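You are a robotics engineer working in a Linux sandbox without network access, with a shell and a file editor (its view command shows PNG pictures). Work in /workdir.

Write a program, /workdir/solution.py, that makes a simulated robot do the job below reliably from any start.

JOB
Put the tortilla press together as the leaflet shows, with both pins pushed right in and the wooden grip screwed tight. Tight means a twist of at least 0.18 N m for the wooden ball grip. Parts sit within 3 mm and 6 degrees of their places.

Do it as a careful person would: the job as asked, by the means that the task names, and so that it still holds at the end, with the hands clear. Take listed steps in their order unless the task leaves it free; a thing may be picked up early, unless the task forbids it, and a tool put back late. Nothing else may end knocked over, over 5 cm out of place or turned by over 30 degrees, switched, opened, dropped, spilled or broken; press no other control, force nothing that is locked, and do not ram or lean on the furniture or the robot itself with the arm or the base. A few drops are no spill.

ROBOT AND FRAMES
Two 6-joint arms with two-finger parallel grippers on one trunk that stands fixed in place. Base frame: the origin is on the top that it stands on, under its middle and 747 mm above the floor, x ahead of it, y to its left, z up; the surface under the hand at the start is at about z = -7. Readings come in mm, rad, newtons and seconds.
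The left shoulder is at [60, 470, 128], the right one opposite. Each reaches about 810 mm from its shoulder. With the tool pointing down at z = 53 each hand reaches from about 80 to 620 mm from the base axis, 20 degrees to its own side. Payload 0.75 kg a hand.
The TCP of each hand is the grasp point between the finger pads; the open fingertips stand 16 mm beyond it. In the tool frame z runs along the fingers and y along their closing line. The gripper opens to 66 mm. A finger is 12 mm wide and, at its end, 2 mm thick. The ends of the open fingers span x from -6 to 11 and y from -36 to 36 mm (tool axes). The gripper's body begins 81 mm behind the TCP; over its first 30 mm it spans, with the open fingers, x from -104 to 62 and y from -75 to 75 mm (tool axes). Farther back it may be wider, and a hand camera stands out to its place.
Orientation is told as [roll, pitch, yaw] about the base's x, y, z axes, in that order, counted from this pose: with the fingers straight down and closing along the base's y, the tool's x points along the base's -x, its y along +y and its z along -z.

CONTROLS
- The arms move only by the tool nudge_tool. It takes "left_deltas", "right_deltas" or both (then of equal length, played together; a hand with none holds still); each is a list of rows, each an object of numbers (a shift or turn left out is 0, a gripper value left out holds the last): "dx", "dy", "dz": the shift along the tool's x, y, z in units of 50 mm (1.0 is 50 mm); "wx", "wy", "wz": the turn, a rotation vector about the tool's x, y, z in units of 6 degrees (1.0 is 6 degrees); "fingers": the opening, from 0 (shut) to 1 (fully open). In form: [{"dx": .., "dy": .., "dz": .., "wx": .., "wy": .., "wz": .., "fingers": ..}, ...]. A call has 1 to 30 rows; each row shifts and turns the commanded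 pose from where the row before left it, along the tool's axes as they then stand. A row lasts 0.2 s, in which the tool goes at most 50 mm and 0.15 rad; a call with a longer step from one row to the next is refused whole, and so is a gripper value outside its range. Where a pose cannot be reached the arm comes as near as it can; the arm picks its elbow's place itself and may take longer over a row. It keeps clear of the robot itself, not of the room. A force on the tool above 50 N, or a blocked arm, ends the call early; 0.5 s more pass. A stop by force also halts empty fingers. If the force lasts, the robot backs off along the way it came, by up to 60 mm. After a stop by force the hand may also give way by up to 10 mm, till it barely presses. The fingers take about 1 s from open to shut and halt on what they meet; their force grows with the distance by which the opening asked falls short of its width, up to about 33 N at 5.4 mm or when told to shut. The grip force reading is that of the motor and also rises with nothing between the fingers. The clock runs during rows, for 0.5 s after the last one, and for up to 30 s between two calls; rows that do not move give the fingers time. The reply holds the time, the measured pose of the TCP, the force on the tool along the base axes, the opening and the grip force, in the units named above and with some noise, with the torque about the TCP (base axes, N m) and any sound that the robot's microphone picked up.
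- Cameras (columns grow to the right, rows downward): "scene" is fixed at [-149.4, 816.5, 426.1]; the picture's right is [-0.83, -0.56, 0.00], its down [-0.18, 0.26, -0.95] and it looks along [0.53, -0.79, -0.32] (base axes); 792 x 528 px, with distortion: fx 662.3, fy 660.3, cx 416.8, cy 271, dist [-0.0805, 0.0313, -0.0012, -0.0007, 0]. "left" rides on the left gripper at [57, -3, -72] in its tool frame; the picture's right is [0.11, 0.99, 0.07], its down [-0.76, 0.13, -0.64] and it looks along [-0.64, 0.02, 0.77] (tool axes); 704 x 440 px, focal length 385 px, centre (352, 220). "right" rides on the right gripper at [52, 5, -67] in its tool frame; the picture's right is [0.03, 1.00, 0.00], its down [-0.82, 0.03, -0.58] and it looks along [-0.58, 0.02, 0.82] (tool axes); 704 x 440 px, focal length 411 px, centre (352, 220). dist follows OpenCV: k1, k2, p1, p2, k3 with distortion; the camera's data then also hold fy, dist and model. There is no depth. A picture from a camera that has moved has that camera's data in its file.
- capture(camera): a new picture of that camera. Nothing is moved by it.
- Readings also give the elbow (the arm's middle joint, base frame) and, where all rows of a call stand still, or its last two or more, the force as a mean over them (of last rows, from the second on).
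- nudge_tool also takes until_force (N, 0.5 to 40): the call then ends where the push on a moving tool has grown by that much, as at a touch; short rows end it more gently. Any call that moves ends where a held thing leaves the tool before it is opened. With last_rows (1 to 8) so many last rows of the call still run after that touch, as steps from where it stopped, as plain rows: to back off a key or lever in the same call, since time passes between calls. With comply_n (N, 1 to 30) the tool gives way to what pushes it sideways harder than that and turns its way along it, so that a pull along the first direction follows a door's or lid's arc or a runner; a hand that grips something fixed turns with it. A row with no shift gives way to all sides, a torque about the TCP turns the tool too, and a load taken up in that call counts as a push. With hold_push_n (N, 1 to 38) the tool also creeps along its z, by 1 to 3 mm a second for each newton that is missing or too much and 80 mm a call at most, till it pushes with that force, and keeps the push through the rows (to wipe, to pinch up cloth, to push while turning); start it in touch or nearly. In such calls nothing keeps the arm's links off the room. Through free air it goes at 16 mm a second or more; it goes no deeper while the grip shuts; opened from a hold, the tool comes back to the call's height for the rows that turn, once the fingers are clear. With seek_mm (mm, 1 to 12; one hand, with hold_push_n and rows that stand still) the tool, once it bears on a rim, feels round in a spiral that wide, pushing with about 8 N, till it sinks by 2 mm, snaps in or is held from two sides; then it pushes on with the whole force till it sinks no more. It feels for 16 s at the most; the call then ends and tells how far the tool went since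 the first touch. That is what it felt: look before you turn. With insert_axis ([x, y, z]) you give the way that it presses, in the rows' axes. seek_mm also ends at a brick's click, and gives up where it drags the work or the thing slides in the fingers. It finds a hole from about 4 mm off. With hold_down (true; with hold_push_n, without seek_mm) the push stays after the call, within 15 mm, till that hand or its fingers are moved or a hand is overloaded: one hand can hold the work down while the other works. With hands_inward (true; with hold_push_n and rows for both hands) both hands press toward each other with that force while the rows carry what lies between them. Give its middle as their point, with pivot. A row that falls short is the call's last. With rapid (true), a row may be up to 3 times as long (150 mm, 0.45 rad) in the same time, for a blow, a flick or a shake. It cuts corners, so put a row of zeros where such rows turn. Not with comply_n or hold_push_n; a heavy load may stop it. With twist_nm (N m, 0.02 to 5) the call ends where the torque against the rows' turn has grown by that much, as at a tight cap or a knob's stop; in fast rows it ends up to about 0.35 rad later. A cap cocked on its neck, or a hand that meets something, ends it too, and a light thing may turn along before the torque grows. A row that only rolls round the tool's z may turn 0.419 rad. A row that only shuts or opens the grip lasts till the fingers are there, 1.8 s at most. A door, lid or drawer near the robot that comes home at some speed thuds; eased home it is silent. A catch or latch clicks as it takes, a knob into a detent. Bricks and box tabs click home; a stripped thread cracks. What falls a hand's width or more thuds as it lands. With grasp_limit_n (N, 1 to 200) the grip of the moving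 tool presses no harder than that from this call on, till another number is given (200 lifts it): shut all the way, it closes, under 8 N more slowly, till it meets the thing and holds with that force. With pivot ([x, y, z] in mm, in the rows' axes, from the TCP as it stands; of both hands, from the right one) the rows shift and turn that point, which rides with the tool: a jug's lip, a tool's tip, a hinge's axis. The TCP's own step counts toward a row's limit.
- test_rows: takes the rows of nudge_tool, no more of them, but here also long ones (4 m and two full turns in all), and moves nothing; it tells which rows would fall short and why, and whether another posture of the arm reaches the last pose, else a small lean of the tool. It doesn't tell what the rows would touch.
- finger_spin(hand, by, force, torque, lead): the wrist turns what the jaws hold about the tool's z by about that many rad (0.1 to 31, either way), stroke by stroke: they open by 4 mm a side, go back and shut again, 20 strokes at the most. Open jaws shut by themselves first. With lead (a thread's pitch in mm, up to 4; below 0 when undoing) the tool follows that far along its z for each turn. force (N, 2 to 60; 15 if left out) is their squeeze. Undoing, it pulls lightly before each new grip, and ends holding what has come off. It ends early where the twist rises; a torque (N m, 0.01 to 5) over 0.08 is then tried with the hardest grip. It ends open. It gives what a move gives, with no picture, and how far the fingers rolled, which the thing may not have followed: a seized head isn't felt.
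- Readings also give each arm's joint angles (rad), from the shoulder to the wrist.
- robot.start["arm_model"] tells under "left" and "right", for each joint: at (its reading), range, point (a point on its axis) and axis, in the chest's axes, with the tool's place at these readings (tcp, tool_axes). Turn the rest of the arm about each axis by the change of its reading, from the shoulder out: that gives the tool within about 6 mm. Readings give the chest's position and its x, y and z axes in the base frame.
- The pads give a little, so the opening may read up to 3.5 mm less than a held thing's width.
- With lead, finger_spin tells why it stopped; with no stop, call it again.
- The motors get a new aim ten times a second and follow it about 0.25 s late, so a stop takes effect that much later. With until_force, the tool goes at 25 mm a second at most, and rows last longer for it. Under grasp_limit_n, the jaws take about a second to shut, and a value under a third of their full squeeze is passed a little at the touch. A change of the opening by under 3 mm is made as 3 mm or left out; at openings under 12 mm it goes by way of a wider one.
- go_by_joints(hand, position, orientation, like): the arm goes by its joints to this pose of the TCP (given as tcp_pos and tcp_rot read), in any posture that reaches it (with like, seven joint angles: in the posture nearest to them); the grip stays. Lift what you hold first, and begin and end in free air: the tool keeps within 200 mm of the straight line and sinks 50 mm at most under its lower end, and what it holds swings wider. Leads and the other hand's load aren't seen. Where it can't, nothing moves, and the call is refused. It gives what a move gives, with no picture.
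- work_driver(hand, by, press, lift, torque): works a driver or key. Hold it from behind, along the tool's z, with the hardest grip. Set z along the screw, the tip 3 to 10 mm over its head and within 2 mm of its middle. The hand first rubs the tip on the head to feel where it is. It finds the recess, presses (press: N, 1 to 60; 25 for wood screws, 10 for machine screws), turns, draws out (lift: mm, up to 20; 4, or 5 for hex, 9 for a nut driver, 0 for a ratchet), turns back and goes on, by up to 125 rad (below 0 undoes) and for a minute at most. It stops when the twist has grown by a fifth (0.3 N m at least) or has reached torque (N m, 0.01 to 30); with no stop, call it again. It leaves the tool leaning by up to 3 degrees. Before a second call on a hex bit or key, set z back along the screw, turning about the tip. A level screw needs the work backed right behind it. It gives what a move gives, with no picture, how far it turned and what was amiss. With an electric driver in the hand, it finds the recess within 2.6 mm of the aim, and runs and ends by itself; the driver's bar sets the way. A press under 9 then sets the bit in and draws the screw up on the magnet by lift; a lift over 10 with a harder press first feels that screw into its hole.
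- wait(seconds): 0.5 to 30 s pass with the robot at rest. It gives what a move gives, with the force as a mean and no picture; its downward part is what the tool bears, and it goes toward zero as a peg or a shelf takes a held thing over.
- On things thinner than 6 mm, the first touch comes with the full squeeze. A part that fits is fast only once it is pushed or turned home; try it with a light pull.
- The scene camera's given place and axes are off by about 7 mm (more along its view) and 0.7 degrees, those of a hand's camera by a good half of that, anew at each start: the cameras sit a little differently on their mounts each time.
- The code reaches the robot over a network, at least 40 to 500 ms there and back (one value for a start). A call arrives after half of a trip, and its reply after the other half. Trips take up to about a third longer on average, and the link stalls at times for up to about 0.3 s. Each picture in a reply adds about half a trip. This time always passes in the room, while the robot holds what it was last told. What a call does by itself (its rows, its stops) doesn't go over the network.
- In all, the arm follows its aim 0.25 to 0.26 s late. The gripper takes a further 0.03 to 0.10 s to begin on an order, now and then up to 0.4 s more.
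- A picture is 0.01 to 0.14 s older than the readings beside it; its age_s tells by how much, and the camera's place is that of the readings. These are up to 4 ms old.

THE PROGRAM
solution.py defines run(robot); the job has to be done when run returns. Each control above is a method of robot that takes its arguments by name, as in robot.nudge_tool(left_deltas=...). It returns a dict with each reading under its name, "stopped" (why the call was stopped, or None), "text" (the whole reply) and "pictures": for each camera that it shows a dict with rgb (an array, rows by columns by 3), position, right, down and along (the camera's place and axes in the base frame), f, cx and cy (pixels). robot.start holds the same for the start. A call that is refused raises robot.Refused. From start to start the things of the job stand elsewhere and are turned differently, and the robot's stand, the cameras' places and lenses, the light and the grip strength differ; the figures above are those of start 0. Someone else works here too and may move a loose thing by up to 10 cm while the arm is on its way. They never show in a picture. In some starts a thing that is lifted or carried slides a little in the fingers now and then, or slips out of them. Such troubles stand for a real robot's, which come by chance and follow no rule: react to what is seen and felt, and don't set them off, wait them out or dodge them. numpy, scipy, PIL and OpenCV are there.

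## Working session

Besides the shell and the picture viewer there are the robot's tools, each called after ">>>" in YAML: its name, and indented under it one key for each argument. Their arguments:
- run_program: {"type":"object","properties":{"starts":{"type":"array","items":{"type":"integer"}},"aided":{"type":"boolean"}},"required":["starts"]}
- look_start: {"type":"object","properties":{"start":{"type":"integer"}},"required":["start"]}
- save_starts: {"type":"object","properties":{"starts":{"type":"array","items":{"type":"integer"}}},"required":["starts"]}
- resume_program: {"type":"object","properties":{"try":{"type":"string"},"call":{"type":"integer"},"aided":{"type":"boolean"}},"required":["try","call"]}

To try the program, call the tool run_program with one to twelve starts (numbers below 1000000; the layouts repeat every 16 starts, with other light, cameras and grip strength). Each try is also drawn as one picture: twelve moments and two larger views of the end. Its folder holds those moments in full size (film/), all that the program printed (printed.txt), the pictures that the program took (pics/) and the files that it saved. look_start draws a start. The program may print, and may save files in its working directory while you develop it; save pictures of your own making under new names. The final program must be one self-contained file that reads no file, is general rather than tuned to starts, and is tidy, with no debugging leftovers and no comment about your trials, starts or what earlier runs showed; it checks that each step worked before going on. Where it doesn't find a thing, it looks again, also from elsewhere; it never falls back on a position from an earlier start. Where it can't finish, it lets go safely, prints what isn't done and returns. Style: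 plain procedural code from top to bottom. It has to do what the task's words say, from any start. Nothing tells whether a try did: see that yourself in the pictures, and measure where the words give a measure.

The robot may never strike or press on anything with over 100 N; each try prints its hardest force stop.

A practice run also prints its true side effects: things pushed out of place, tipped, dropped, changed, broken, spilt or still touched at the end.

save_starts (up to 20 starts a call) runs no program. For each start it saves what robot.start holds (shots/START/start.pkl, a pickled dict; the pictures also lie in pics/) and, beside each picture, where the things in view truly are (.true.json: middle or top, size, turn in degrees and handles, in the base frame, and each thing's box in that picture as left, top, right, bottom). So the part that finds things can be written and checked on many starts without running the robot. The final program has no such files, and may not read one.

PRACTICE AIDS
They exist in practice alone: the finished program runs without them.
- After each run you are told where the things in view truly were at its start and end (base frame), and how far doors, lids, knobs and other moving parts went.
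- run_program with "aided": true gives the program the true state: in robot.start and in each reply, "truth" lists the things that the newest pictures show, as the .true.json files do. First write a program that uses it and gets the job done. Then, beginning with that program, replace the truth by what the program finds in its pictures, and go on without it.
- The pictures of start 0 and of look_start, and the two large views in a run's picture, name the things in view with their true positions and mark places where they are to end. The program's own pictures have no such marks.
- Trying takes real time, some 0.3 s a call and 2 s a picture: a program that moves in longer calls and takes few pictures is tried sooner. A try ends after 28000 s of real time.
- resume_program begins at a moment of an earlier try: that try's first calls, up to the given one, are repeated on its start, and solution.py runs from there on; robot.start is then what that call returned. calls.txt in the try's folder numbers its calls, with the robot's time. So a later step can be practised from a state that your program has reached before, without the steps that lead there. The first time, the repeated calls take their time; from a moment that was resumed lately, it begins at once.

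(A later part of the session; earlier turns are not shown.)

View /tmp/m.png

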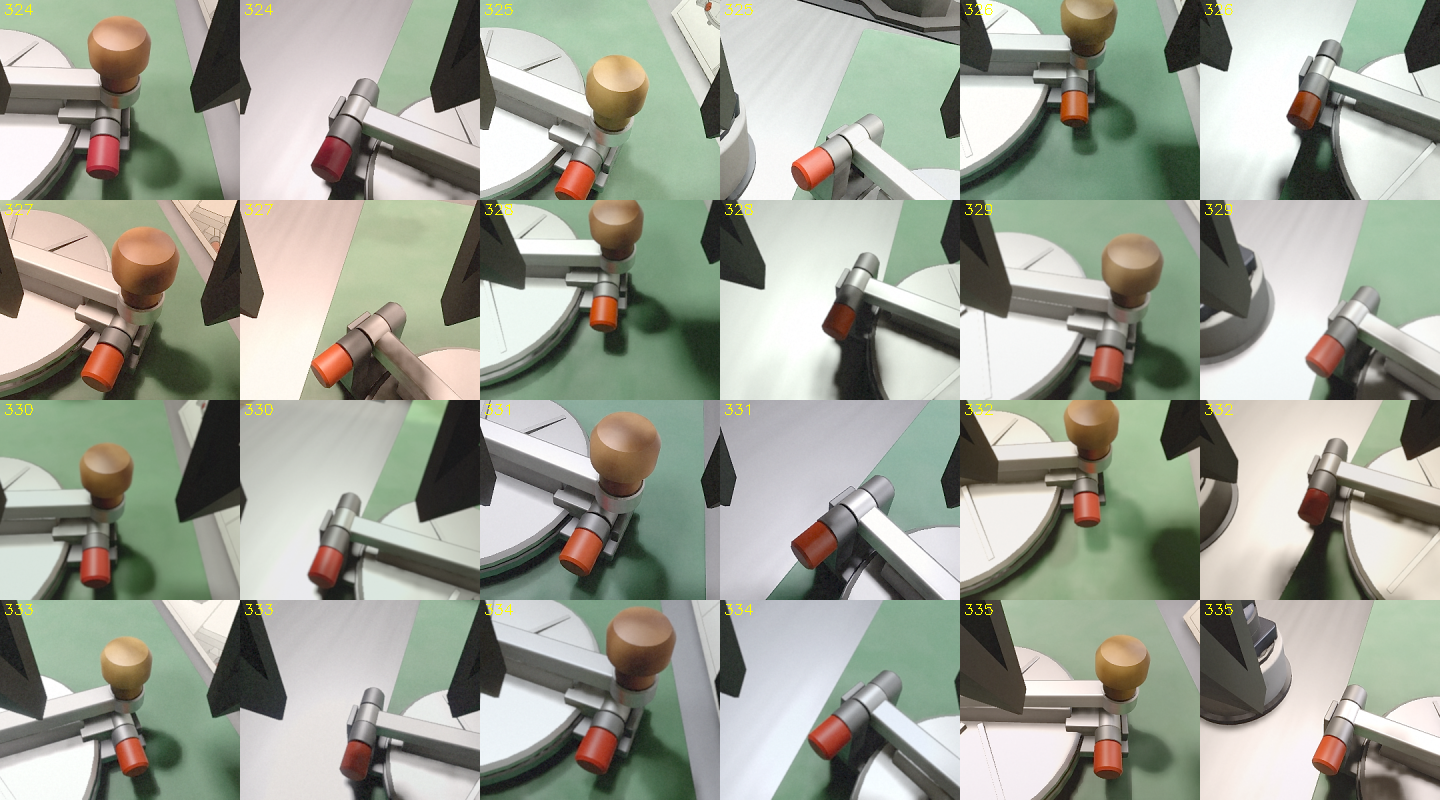

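View /workdir/runs/053_start332/film.png

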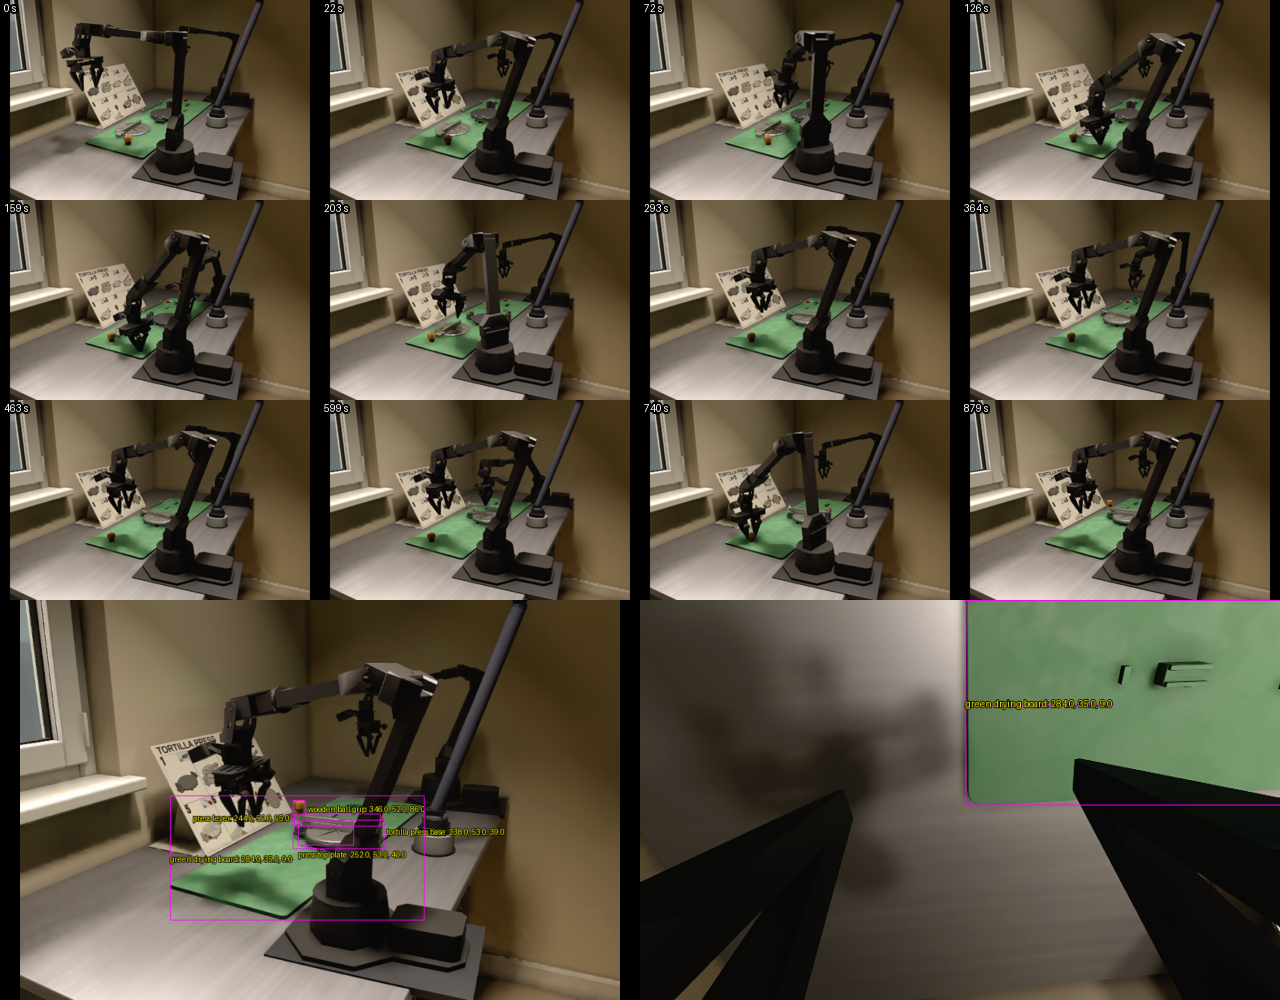

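View /workdir/runs/053_start328/film.png

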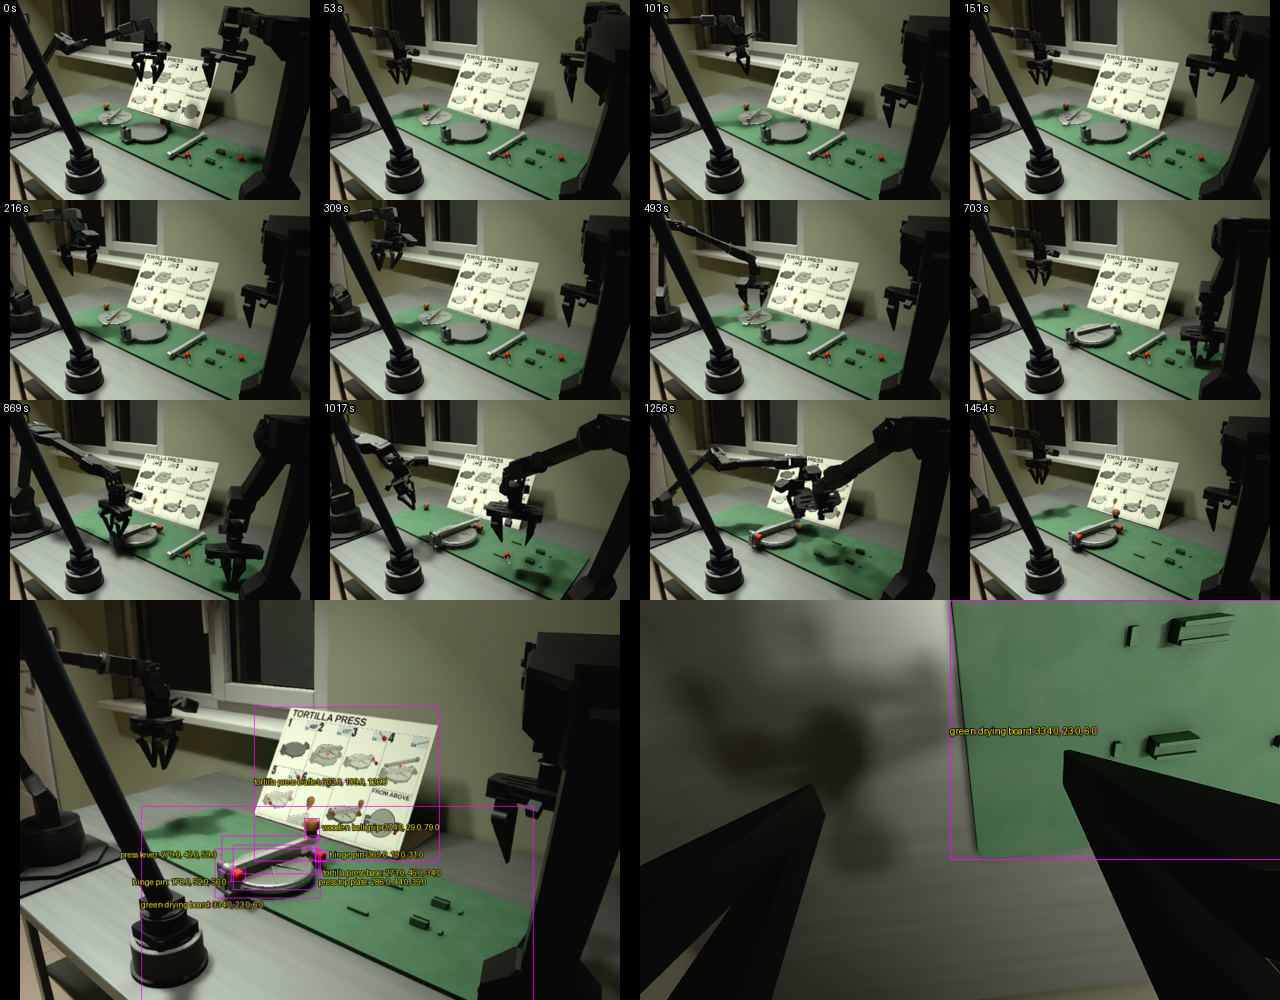

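```bash
cd /workdir; sed -n 420,900p solution.py
```

```text
    fingers = np.zeros(xx.shape, np.uint8)
    for body in FINGER_BODIES:
        for points in both_fingers(body, opening(hand)):
            pixels = project(shot, W["est"][hand + " camera"], points)
            cv2.fillConvexPoly(fingers, cv2.convexHull(np.int32(pixels.round())), 1)
    shot["free"] = 1 - cv2.dilate(fingers, np.ones((9, 9), np.uint8))
    logs = np.log(cv2.GaussianBlur(rgb, (0, 0), 1) + 8)
    shot["tint"] = logs[..., ::2] - logs[..., 1:2]
    return shot


def edge_strength(tensor, nx, ny):
    """The gradient's energy along a normal, and how much like a sharp edge that is (0 to 1)."""
    energy = (tensor[..., 0] * nx * nx + 2 * tensor[..., 1] * nx * ny + tensor[..., 2] * ny * ny).clip(0)
    share = energy / (tensor[..., 0] + tensor[..., 2] + 1e-7)
    return energy, share ** 4 * energy / (energy + tensor[..., 3] + 0.012 ** 2)


def edge_maps(shot, reach, masked):
    """For each direction, how near the picture's points are to an edge of that direction (0 to 255),
    and how many pixels lie between these points."""
    known, pitch = shot["maps"], max(1, reach // 2)
    if not known:
        angles = np.arange(BINS, dtype=np.float32) * np.pi / BINS
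        known["plain"] = [np.uint8(255 * edge_strength(shot["tensor"], np.cos(a), np.sin(a))[1] ** 2)
                          for a in angles]
    if (reach, masked) not in known:
        kernel = np.ones((2 * reach - 1, 2 * reach - 1), np.uint8)
        maps = [cv2.GaussianBlur(cv2.dilate(m * shot["free"] if masked else m, kernel), (0, 0), 0.7 * reach)
                for m in known["plain"]]
        known[reach, masked] = np.array([np.pad(m[::pitch, ::pitch], 1) for m in maps])
    return known[reach, masked], pitch


def edge_score(maps, pitch, pixels, normals):
    """How well each set of pixels lies on edges with these normals."""
    bins = np.rint(np.arctan2(normals[..., 1], normals[..., 0]) * BINS / np.pi).astype(int) % BINS
    columns = (pixels[..., 0] / pitch + 1.5).clip(0, maps.shape[2] - 1).astype(int)
    rows = (pixels[..., 1] / pitch + 1.5).clip(0, maps.shape[1] - 1).astype(int)
    return maps[bins, rows, columns].mean(-1) / 255


def behind(name, T, eye, points):
    """Which of the points a part with that pose hides from eye."""
    return hidden(SHAPES[name]["hulls"], apply(inv(T), eye) / size(), apply(inv(T), points) / size())


def in_sight(shot, name, est):
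    """The edge points of a part that nothing hides, and their tangents, in its own axes."""
    hand, scale = shot["hand"], est["size"]
    if name == hand:
        return (np.vstack(both_fingers(FINGER_EDGES[:, :3], shot["opening"][hand])),
                np.vstack(both_fingers(FINGER_EDGES[:, 3:6], 0)))
    camera = place(hand + " camera", est, shot["joints"])[0]
    T, eye = place(name, est, shot["joints"])[0], camera[:3, 3]
    points, tangents = outline(SHAPES[name]["edges"], apply(inv(T), eye) / scale)
    world = apply(T, points * scale)
    pixels = project(shot, camera, world)
    seen = np.flatnonzero((sample(shot["free"], pixels[None])[0] > 0.5)
                          & (abs(pixels - shot["centre"]) < shot["centre"] - 3).all(1))
    for other in PARTS:
        if other in est:
            seen = seen[~behind(other, place(other, est, shot["joints"])[0], eye, world[seen])]
    back = inv(place(OTHER[hand], est, shot["joints"])[0])
    hulls = [ConvexHull(finger).equations * [1, 1, 1, -1] for body in FINGER_BODIES
             for finger in both_fingers(body, shot["opening"][OTHER[hand]])]
    seen = seen[~hidden(hulls, apply(back, eye), apply(back, world[seen]), 1.0)]
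    return points[seen], tangents[seen]


def predict(shot, name, est, points, tangents):
    """The pixels of these edge points, their normals, and how the states would move the pixels."""
    camera, camera_basis = place(shot["hand"] + " camera", est, shot["joints"])
    T, basis = place(name, est, shot["joints"])
    world = apply(T, points * (est["size"] if name in PARTS else 1))
    pixels = project(shot, camera, world)
    along = unit(project(shot, camera, world + 0.01 * tangents @ T[:3, :3].T) - pixels)
    depth = (world - camera[:3, 3]) @ camera[:3, 2]
    slope = ((shot["f"] * camera[:3, :2].T - (pixels - shot["centre"])[..., None] * camera[:3, 2])
             / depth[:, None, None])
    motion = np.concatenate([slope, np.cross(world[:, None], slope)], 2) @ (basis - camera_basis)
    if name in PARTS:
        motion[..., -1] = (slope * (world - T[:3, 3])[:, None]).sum(2)
    return pixels, along[:, ::-1] * [1, -1], motion


def nearest_edges(shot, pixels, normals, blur):
    """How far along each normal the likeliest edge lies, how sure that is, and how strong."""
    steps = np.arange(-3 * blur - 1, 3 * blur + 1.1, 0.5)
    tensor = sample(shot["tensor"], pixels[:, None] + steps[:, None] * normals[:, None])
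    energy, strength = edge_strength(tensor, normals[:, :1], normals[:, 1:])
    slope = cv2.GaussianBlur(np.sqrt(energy), (5, 1), 1.0)
    before, here, after = slope[:, :-2], slope[:, 1:-1], slope[:, 2:]
    peak = (here > before) & (here >= after)
    offsets = steps[1:-1] + 0.25 * peak * (before - after) / np.minimum(before - 2 * here + after, -1e-9)
    odds = peak * strength[:, 1:-1] ** 2 * np.exp(-0.5 * (offsets / blur) ** 2)
    best = np.arange(len(pixels)), odds.argmax(1)
    return offsets[best], odds[best] / (odds.sum(1) + 0.15), odds[best]


def likely_changes(shot, name, points, tangents, limit):
    """Searches what the filter deems possible, within about limit pixels, for changes that put
    the model on edges."""
    skip = max(1, len(points) // 130)
    pixels, normals, motion = predict(shot, name, W["est"], points[::skip], tangents[::skip])
    values, vectors = np.linalg.eigh(W["cov"])
    root = vectors * np.sqrt(values.clip(0))
    modes, sizes, directions = np.linalg.svd(motion.reshape(-1, STATES) @ root, full_matrices=False)
    modes, sizes = np.float32(modes[:, :7] * sizes[:7]), sizes[:7] / np.sqrt(len(pixels)) + 1e-6
    if sizes[0] < 1.5:
        return [np.zeros(STATES)]
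    random = np.random.default_rng(0)
    kept, width = np.zeros((1, 7)), np.where(sizes > 1.5, np.minimum(1.3, limit / sizes), 0.3)
    for reach in [r for r in (8, 4) if min(sizes[0], limit) > 1.5 * r] + [2, 2, 1]:
        tried = np.repeat(kept, 3000 // len(kept), 0)
        tried = np.vstack([kept, tried + width * random.standard_normal(tried.shape)])
        moved = np.float32(pixels) + (np.float32(tried) @ modes.T).reshape(len(tried), -1, 2)
        score = edge_score(*edge_maps(shot, reach, name in PARTS), moved, normals)
        kept = tried[np.argsort(0.002 * (tried ** 2).sum(1) - score)[:60]]
        width = np.minimum(0.7, 0.6 * reach / sizes)
    return [root @ directions[:7].T @ kept[0]] + ([np.zeros(STATES)] if sizes[0] < 8 else [])


def fit(shot, name, limit=40):
    """Fits a part to a picture. Gives the quality (0 to 1), the new estimates and covariance."""
    best = 0.0, W["est"], W["cov"]
    edges = in_sight(shot, name, W["est"])
    if len(edges[0]) < (50 if name == "base" else 15):
        return best
    for change in likely_changes(shot, name, *edges, limit):
        for step, blur in enumerate((2.5, 2.0, 1.5, 1.5, 1.2, 1.2)):
            est = corrected(W["est"], change)
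            if step % 3 == 0:
                edges = in_sight(shot, name, est)
            if len(edges[0]) < 15:
                break
            pixels, normals, motion = predict(shot, name, est, *edges)
            offsets, sure, strength = nearest_edges(shot, pixels, normals, blur)
            jacobian = np.einsum("ij,ijk->ik", normals, motion)
            weight = sure / blur ** 2 * min(0.6, 90 / len(sure))
            change, cov = weigh(jacobian, offsets + jacobian @ change, weight)
        else:
            if strength.mean() > best[0]:
                best = float(strength.mean()), corrected(W["est"], change), cov
    return best


GOOD_FIT = 0.18


def see(shot, name, limit=40):
    """Updates the filter if the part shows in the picture about where it is thought to be."""
    quality, est, cov = fit(shot, name, limit)
    if quality > GOOD_FIT:
        W["est"], W["cov"] = est, cov
    return quality > GOOD_FIT


# ---------------------------------------------------------------- finding the parts

GREEN = np.array([-0.7, -0.3])
CELL = 2.5
GRID = np.dstack(np.meshgrid(np.arange(70, 640, CELL), np.arange(-620, 660, CELL), 0, indexing="ij"))
COLOUR = {"base": "not green", "plate": "not green", "lever": "not green", "grip": "wood",
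          "first pin": "red", "second pin": "red"}
MIDDLE = {"base": 18 * Z, "plate": 5 * Z, "lever": BAR_MIDDLE, "grip": 23 * Z,
          "first pin": ZERO, "second pin": ZERO}
# How a part may rest: its tilt about its y in degrees, the height of its middle over the board,
# and how many of its headings look alike from afar.
RESTS = {"base": [(0, 18, 2)], "plate": [(0, 5, 1)], "first pin": [(0, 10, 1)], "second pin": [(0, 10, 1)],
         "lever": [(0, 10, 2), (90, 3, 2), (-90, 3, 2), (132, 11, 2), (-132, 11, 2), (180, 14, 2)],
         "grip": [(0, 21, 1), (180, 10, 1), (85, 12, 8), (130, 12, 8)]}
ROLLS_ON_BASE = {"plate": (0,), "lever": (0, 0.6, -0.6)}
SLANT = {"base": 0.002, "plate": 0.02, "lever": 0.04, "grip": (0.1, 0.1, 0),
         "first pin": (0, 0.2, 0), "second pin": (0, 0.2, 0)}
TWIN = {"first pin": "second pin", "second pin": "first pin", "lever": "plate"}


def ground():
    return where("base")[2, 3] if "base" in W["est"] else 4.0


def middle(name):
    return spot(name, MIDDLE[name])


def learn_colours(hand, shots):
    """Notes how grey and the board's green look to this camera."""
    tints = np.vstack([shot["tint"][(shot["free"] > 0) & (shot["rgb"][..., 1] > 50)][::20]
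                       for shot in shots])
    greenness = (tints @ GREEN).clip(-0.25, 0.6)
    divide = np.percentile(greenness, (10, 95)).mean()
    for _ in range(6):
        grey = greenness < divide
        divide = 0.55 * np.median(greenness[grey]) + 0.45 * np.median(greenness[~grey])
    W["colours"][hand] = np.median(tints[grey], 0), divide


def coloured(shot, colour):
    grey, divide = W["colours"][shot["hand"]]
    red, blue = np.moveaxis(shot["tint"] - grey, 2, 0)
    if colour == "red":
        return (red > 0.4) & (red - blue > 0.35)
    if colour == "wood":
        return (red > 0.12) & (red - blue > 0.3) & (blue < -0.5 * red)
    return (shot["tint"] @ GREEN > divide) == (colour == "green")


def camera_of(shot):
    return place(shot["hand"] + " camera", W["est"], shot["joints"])[0]


def from_above(shot, image, height):
    """The image as it would lie on a level plane; zero where the camera doesn't see well."""
    camera = camera_of(shot)
    near = np.linalg.norm(GRID - camera[:3, 3], axis=2) < 1.8 * camera[2, 3] + 30
    return sample(np.float32(image) * shot["free"], project(shot, camera, GRID + height * Z)) * near


def find_board(shots):
    """The green board's middle, with x toward the leaflet, and its half width and length."""
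    votes = sum(from_above(shot, coloured(shot, "green") - 0.4, ground()) for shot in shots)
    green = cv2.morphologyEx(np.uint8(votes > 0), cv2.MORPH_OPEN, np.ones((9, 9), np.uint8))
    patches = cv2.connectedComponents(green)[1]
    board = (green > 0) & (np.bincount(patches.ravel())[patches] > 1500)
    if board.sum() < 5000:
        raise Setback("the green board isn't in sight")
    centre, sides, angle = cv2.minAreaRect(np.float32(GRID[board][:, :2]))
    across = np.arctan(np.tan((angle + 90 * (sides[0] > sides[1])) * DEG))
    W["board"], W["board size"] = pose((*centre, 0), across * Z), np.sort(sides) / 2


def footprint(name, T, points):
    """Which of the points lie straight below the part when it has that pose."""
    below = points.reshape(-1, 3) * [1, 1, 0] - 200 * Z
    return behind(name, T, T[:3, 3] + 1e5 * Z, below).reshape(points.shape[:-1])


def resting(name, at, yaw, tilt, height):
    return (pose((*at[:2], ground() + height * size()), yaw * Z) @ turn(tilt * DEG * Y)
            @ pose(-size() * MIDDLE[name]))


def mistaken(name):
    """Whether the part would lie inside another one that looks like it, or the lever on nothing."""
    if name == "lever" and "base" in W["est"] and length(middle(name) - middle("base")) > 110:
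        lowest = min(spot(name, end)[2] for end in (ZERO, 2 * BAR_MIDDLE))
        if not -15 < lowest - ground() < 30:
            return True
    if TWIN.get(name) not in W["est"]:
        return False
    point = apply(inv(where(TWIN[name])), middle(name)) / size()
    return hidden(SHAPES[TWIN[name]]["hulls"], point, point[None], 3)[0]


def standing_out(shot):
    """Where the picture differs from its wider surroundings, as on a slim thing on any ground."""
    around = np.float32(cv2.medianBlur(np.ascontiguousarray(shot["rgb"]), 71))
    return (abs(shot["rgb"] - around) / (around + 14)).max(2) > 0.13


def outline_matches(shot, name):
    """Places and turns at which the part's colour and outline show, each with its score."""
    height = ground() + RESTS[name][0][1]
    solid = coloured(shot, "not green") - 0.5
    solid = from_above(shot, 0.5 * solid + standing_out(shot) if name == "lever" else solid, height)
    colour = cv2.GaussianBlur(from_above(shot, coloured(shot, COLOUR[name]), height), (0, 0), 2)
    allowed = (colour > 0.35) & (apply(inv(W["board"]), GRID)[..., 0] < W["board size"][0] + 12)
    if name in PINS and TWIN[name] in W["est"]:
        eye = camera_of(shot)[:3, 3]
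        rays = unit(GRID + height * Z - eye)
        allowed &= np.linalg.norm(np.cross(rays, middle(TWIN[name]) - eye), axis=2) > 14
    if not allowed.any():
        return []
    half = 54
    cells = CELL * np.dstack(np.mgrid[-half:half + 1, -half:half + 1, 0:1])
    template = np.float32(footprint(name, resting(name, ZERO, 0, 0, 0), cells))
    template = cv2.GaussianBlur(template, (0, 0), 1) - cv2.GaussianBlur(template, (0, 0), 5)
    template /= template.clip(0).sum()
    yaws = [0] if name == "grip" else range(0, 180 if name == "lever" else 360, 5)
    area = find_objects(np.uint8(solid != 0))[0]
    scores = np.array([cv2.filter2D(solid[area], -1, cv2.warpAffine(
        template, cv2.getRotationMatrix2D((half, half), yaw, 1), template.shape),
        borderType=cv2.BORDER_CONSTANT) for yaw in yaws])
    scores += colour[area] * (COLOUR[name] != "not green")
    scores *= allowed[area]
    highest = maximum_filter(scores, (7, 17, 17), mode=("wrap", "nearest", "nearest"))
    peaks = (scores > 0.3) & (scores == highest)
    return [(scores[k, i, j], GRID[area][i, j], yaws[k] * DEG, shot) for k, i, j in np.argwhere(peaks)]


def likeness(name, shots):
    """How well these pictures bear out a part's pose; about zero if it isn't there.
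    Of the loose lever only edges that run across it count, since any straight line looks like its bar."""
    total = 0
    for shot in shots:
        edges = in_sight(shot, name, W["est"])
        if len(edges[0]) < 15:
            continue
        pixels, normals, _ = predict(shot, name, W["est"], *edges)
        excess = nearest_edges(shot, pixels, normals, 1.3)[2] - 0.8 * GOOD_FIT
        if name == "lever" and not W["parent"][name]:
            sideways = predict(shot, name, W["est"], edges[0], 0 * edges[1] + Y)[1]
            excess = excess[abs((normals * sideways).sum(1)) < 0.92] + 0.3 * GOOD_FIT
        total += excess.sum() / max(len(excess), 15) ** 0.25
    return total


def try_pose(name, guess, doubt, shots, own, limit):
    """Fits a guess of a pose to its own picture and then to the others, leaving the filter as it is.
    Gives the likeness, the new estimates and their covariance."""
    start, result = (W["est"], W["cov"]), (0, W["est"], W["cov"])
    W["est"], W["cov"] = dict(start[0]), start[1].copy()
    assume(name, guess, *doubt)
    if see(own, name, limit):
        for shot in shots:
            if shot is not own:
                see(shot, name)
        if not mistaken(name):
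            result = likeness(name, shots), W["est"], W["cov"]
    W["est"], W["cov"] = start
    return result


def look_alikes(T):
    """Poses in which the lever's bar lies on the same line, either way round and in any of its rests."""
    bar, level = pose(size() * BAR_MIDDLE), np.arctan2(T[2, 0], T[2, 2])
    rolls = sorted((wrap(level + rest[0] * DEG) for rest in RESTS["lever"]), key=abs)
    return [T @ bar @ pose(slide * Y, roll * Y) @ turn(swing * Z) @ inv(bar)
            for slide, roll, swing in product((0, -22, 22), [0] + rolls[1:], (0, np.pi))]


def search(name, shots, close=False):
    """Looks for a part anywhere in these pictures."""
    matches, guesses = [match for shot in shots for match in outline_matches(shot, name)], []
    if name in W["est"]:
        attach(name, None)
        on_base = [seat(name) @ pose(abs(roll) * 25 * Z, roll * Y) for roll in ROLLS_ON_BASE.get(name, ())]
        guesses += product([where(name)] + on_base, shots)
    for _, at, yaw, shot in sorted(matches, key=lambda match: -match[0])[:2 if name == "grip" else 6]:
        for tilt, height, turns in RESTS[name]:
            guesses += [(resting(name, at, yaw + 2 * np.pi * i / turns, tilt, height), shot)
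                        for i in range(turns)]
    tried = [(0, W["est"], W["cov"])]
    for T, own in guesses:
        up = abs(T[2, :3])
        tried.append(try_pose(name, T, (30 - 25 * up, SLANT[name] + 0.2 * up), shots, own, 9))
    proof, est, _ = max(tried, key=itemgetter(0))
    if proof and close and name == "lever":
        tried += [try_pose(name, T, ((6, 9, 6), (0.02, 0.06, 0.02)), shots, own, 25)
                  for T, own in product(look_alikes(est[name]), (shots[0], shots[2]))]
    proof, W["est"], W["cov"] = max(tried, key=itemgetter(0))
    return proof > 0


# ---------------------------------------------------------------- moving

PAD = np.array([2.5, 0, 10])  # the point of the tool at which things are held
STIFFNESS = 1000 * np.array([43, 265, 227, 78, 37, 30])  # N mm per rad
FINGERTIP = np.array([0, 0, 16.4])
HAND_BALLS = np.array([(0, 50, -97, 30), (0, -50, -97, 30), (0, 0, -105, 38), (-75, 0, -108, 33),
                       (45, 0, -85, 22), (0, 0, -150, 40), (0, 0, -200, 40)])
FINGER_BALLS = np.array([(2.5, 1, 11, 5), (2, 4, 0, 9), (0, 9, -15, 14), (-2, 16, -35, 20),
                         (-4, 24, -58, 24)])
WALL = -580  # the y of the wall beside the right arm


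def hand_of(name):
    """The hand that a part rides with, or None."""
    while name and name not in HANDS:
        name = W["parent"].get(name)
    return name


def tool_for(name, goal):
    """The pose of the hand that puts what it holds, or itself, at goal."""
    return goal @ inv(where(name)) @ where(hand_of(name))


def part_points(names):
    return np.vstack([np.zeros((0, 3))] + [spot(name, SHAPES[name]["edges"][::4, :3])
                                           for name in names if name in W["est"]])


def obstacles(*but):
    return part_points(name for name in PARTS if name not in but and not hand_of(name))


def in_the_way_of(hand):
    return part_points(name for name in PARTS if hand_of(name) != hand)


def elbow(hand, q):
    return SHOULDER[hand] + apply(turn(q[0] * Z) @ turn(q[1] * Y), UPPER_ARM)


def arm_balls(hand, tool, width):
    """Centres and radii of balls that cover fingers, hand and forearm."""
    centres = apply(tool, np.vstack(both_fingers(FINGER_BALLS[:, :3], width) + [HAND_BALLS[:, :3]]))
    forearm = np.linspace(centres[-1], elbow(hand, joints_for(hand, tool)), 6)[1:]
    return (np.vstack([centres, forearm]),
            np.r_[FINGER_BALLS[:, 3], FINGER_BALLS[:, 3], HAND_BALLS[:, 3], [35] * 5])


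def gap_to(points, centres, radii):
    """The least gap between the balls and posts that reach up to the points."""
    apart = centres[:, None] - points
    apart[..., 2] = apart[..., 2].clip(0)
    return (np.linalg.norm(apart, axis=2).min(1, initial=999) - radii).min()


def gap_between(centres, radii, others, other_radii):
    return ((np.linalg.norm(centres[:, None] - others, axis=2) - other_radii).min(1) - radii).min()


def gap_to_room(centres, radii):
    """The least gap between the balls and the camera's pole, the wall and the leaflet."""
    gaps = [np.linalg.norm(centres[:, :2], axis=1) - 55, centres[:, 1] - WALL]
    if "board" in W:
        gaps.append(W["board size"][0] + 25 + 0.35 * centres[:, 2] - apply(inv(W["board"]), centres)[:, 0])
    return (np.array(gaps) - radii).min()


def other_arm(hand):
    return arm_balls(OTHER[hand], where(OTHER[hand]), opening(OTHER[hand]))


def room_for(hand, tool, width=66):
    balls = arm_balls(hand, tool, width)
    return min(gap_to_room(*balls), gap_between(*balls, *other_arm(hand)))


def rows_along(path):
    steps = [inv(a) @ b for a, b in zip(path, path[1:])]
    return [dict(zip(("dx", "dy", "dz", "wx", "wy", "wz"),
                     np.r_[T[:3, 3] / 50, rotation_of(T) / (6 * DEG)].tolist())) for T in steps]


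def nudge(hand, rows, **options):
    """Plays the rows. False if they were stopped."""
    for i in range(0, len(rows), 30):
        stopped = read(W["robot"].nudge_tool(**{hand + "_deltas": rows[i:i + 30]}, **options))["stopped"]
        if stopped:
            W["aim"][hand] = W["joints"][hand]
        for holder, (name, width) in W["held"].items():
            if opening(holder) < 0.45 * width:
                raise Setback(f"the {name} has slipped from the fingers")
        if stopped:
            return False
    return True


def way(hand, q, by, count):
    """Poses of the tool as the joints turn: a straight line if it is short, and never below one."""
    path = [chain(hand, q + t * by)[0] for t in np.linspace(0, 1, count + 1)]
    for T, straight in zip(path, np.linspace(path[0][:3, 3], path[-1][:3, 3], count + 1)):
        T[:3, 3] = straight if abs(by).max() < 0.45 else [*T[:2, 3], max(T[2, 3], straight[2])]
    return path


def move_joints(hand, by, step=30, share=1.0):
    """Turns the joints, each after taking up that share of the lead which its friction asks for."""
    q, old = W["joints"][hand], W["lead"][hand]
    full = np.where(abs(by) > 1e-6, np.sign(by) * JOINT_LAG, old)
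    lead = old + share * (full - old)
    count, excess = 0, 2
    while excess > 1:
        count = max(count + 1, int(count * excess))
        path = way(hand, q + JOINT_SAG + lead, by, count)
        excess = max(max(length(T[:3, 3]) / step, length(rotation_of(T)) / 0.11)
                     for T in (inv(a) @ b for a, b in zip(path, path[1:])))
    path = [chain(hand, q + JOINT_SAG + old)[0]] + path[1 if abs(by).max() < 0.03 else 0:]
    W["aim"][hand] = W["aim"][hand] + lead - old + by
    nudge(hand, rows_along(path))
    went = W["joints"][hand] - q
    lead = np.clip(lead + by - went, -JOINT_LAG, JOINT_LAG)
    W["lead"][hand] = lead + (full - lead) * np.clip(went * np.sign(by) / 0.02, 0, 1)


def move(name, goal, step=30):
    """Moves a hand, or the part that it holds, to goal or as near as the arm reaches."""
```

```bash
cd /workdir; ls runs/053_start328 runs/053_start328/pics | head -80; head -80 runs/053_start328/calls.txt | cut -c1-150; ls dev
```

```text
runs/053_start328:
calls.txt
film
film.png
pics
printed.txt
solution.py

runs/053_start328/pics:
000_left.json
000_left.png
000_right.json
000_right.png
000_scene.json
000_scene.png
002_left.json
002_left.png
005_left.json
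005_left.png
007_left.json
007_left.png
010_left.json
010_left.png
014_right.json
014_right.png
016_right.json
016_right.png
019_right.json
019_right.png
021_right.json
021_right.png
026_right.json
026_right.png
028_right.json
028_right.png
031_right.json
031_right.png
033_right.json
033_right.png
036_right.json
036_right.png
038_right.json
038_right.png
041_right.json
041_right.png
043_right.json
043_right.png
046_right.json
046_right.png
050_left.json
050_left.png
053_left.json
053_left.png
055_left.json
055_left.png
058_left.json
058_left.png
060_left.json
060_left.png
063_left.json
063_left.png
066_left.json
066_left.png
068_left.json
068_left.png
071_left.json
071_left.png
079_right.json
079_right.png
082_right.json
082_right.png
084_right.json
084_right.png
086_right.json
086_right.png
089_right.json
089_right.png
091_right.json
091_right.png
093_right.json
1 3.6 s nudge_tool
2 3.9 s capture
3 6.7 s nudge_tool
4 7.1 s capture
5 9.2 s nudge_tool
6 9.6 s capture
7 11.9 s nudge_tool
8 12.3 s capture
9 16.3 s nudge_tool
10 18.5 s nudge_tool
11 18.9 s capture
12 21.6 s nudge_tool
13 22.0 s capture
14 24.1 s nudge_tool
15 24.5 s capture
16 26.6 s nudge_tool
17 27.0 s capture
18 30.9 s nudge_tool
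19 53.1 s nudge_tool
20 53.5 s capture
21 56.3 s nudge_tool
22 56.6 s capture
23 58.8 s nudge_tool
24 59.1 s capture
25 61.3 s nudge_tool
26 61.7 s capture
27 66.3 s nudge_tool
28 66.7 s capture
29 70.1 s nudge_tool
30 70.4 s capture
31 73.2 s nudge_tool
32 73.6 s capture
33 78.2 s nudge_tool
34 78.5 s capture
35 81.0 s nudge_tool
36 81.4 s capture
37 85.4 s nudge_tool
38 87.5 s nudge_tool
39 87.9 s capture
40 90.6 s nudge_tool
41 91.0 s capture
42 93.2 s nudge_tool
43 93.6 s capture
44 95.7 s nudge_tool
45 96.1 s capture
46 100.7 s nudge_tool
47 101.1 s capture
48 104.4 s nudge_tool
49 104.8 s capture
50 107.0 s nudge_tool
51 107.4 s capture
52 111.6 s nudge_tool
53 111.9 s capture
54 114.5 s nudge_tool
55 114.9 s capture
56 118.7 s nudge_tool
57 120.0 s nudge_tool
58 122.1 s nudge_tool
59 123.2 s nudge_tool
60 124.5 s nudge_tool
61 126.7 s nudge_tool
62 127.0 s capture
63 129.8 s nudge_tool
64 130.2 s capture
65 132.3 s nudge_tool
66 132.6 s capture
67 134.9 s nudge_tool
68 135.2 s capture
69 139.6 s nudge_tool
70 140.0 s capture
71 143.3 s nudge_tool
72 143.7 s capture
73 146.5 s nudge_tool
74 146.8 s capture
75 151.4 s nudge_tool
76 151.7 s capture
77 154.3 s nudge_tool
78 154.6 s capture
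79 158.7 s nudge_tool
80 160.9 s nudge_tool
build.py
calls.py
crop.py
ed.py
ends.py
fing.py
fit0.pkl
fit0.py
fit1.py
fit2.py
geo.py
jt.py
last.py
lay.py
lib.py
libold.py
lint.py
models.py
mont.py
nt.sh
o_aim.py
o_al.py
o_at.py
o_bias.py
o_board.py
o_bore.py
o_cmp.py
o_creep.py
o_cross.py
o_drag.py
o_eye.py
o_false.py
o_find.py
o_flip.py
o_fric.py
o_gm.py
o_gm2.py
o_gr.py
o_hit.py
o_hold.py
o_ih.py
o_j.py
o_lev.py
o_lie.py
o_lie2.py
o_loc.py
o_lv.py
o_marks.py
o_mem.py
o_miss.py
o_mouth.py
o_out.py
o_pin.py
o_pl.py
o_pq.py
o_ps.py
o_rel.py
o_rl.py
o_room.py
o_sd.py
o_sl.py
o_slide.py
o_srch.py
o_st.py
o_sur.py
o_tip.py
o_tip2.py
o_top.py
o_tr.py
o_tw.py
o_twin.py
o_vw.py
ov.py
p1_core.py
p2_find.py
p3_move.py
p4_look.py
p5_take.py
p6_slide.py
p7_pins.py
p8_grip.py
p9_run.py
pm.py
probe_lib.py
rp.py
t1.py
t2.py
t3.py
t4.py
t_end.py
t_go.py
t_grip.py
t_id.py
t_pin.py
t_push.py
t_settle.py
t_stuck.py
t_survey.py
th.pkl
wrap.py
```

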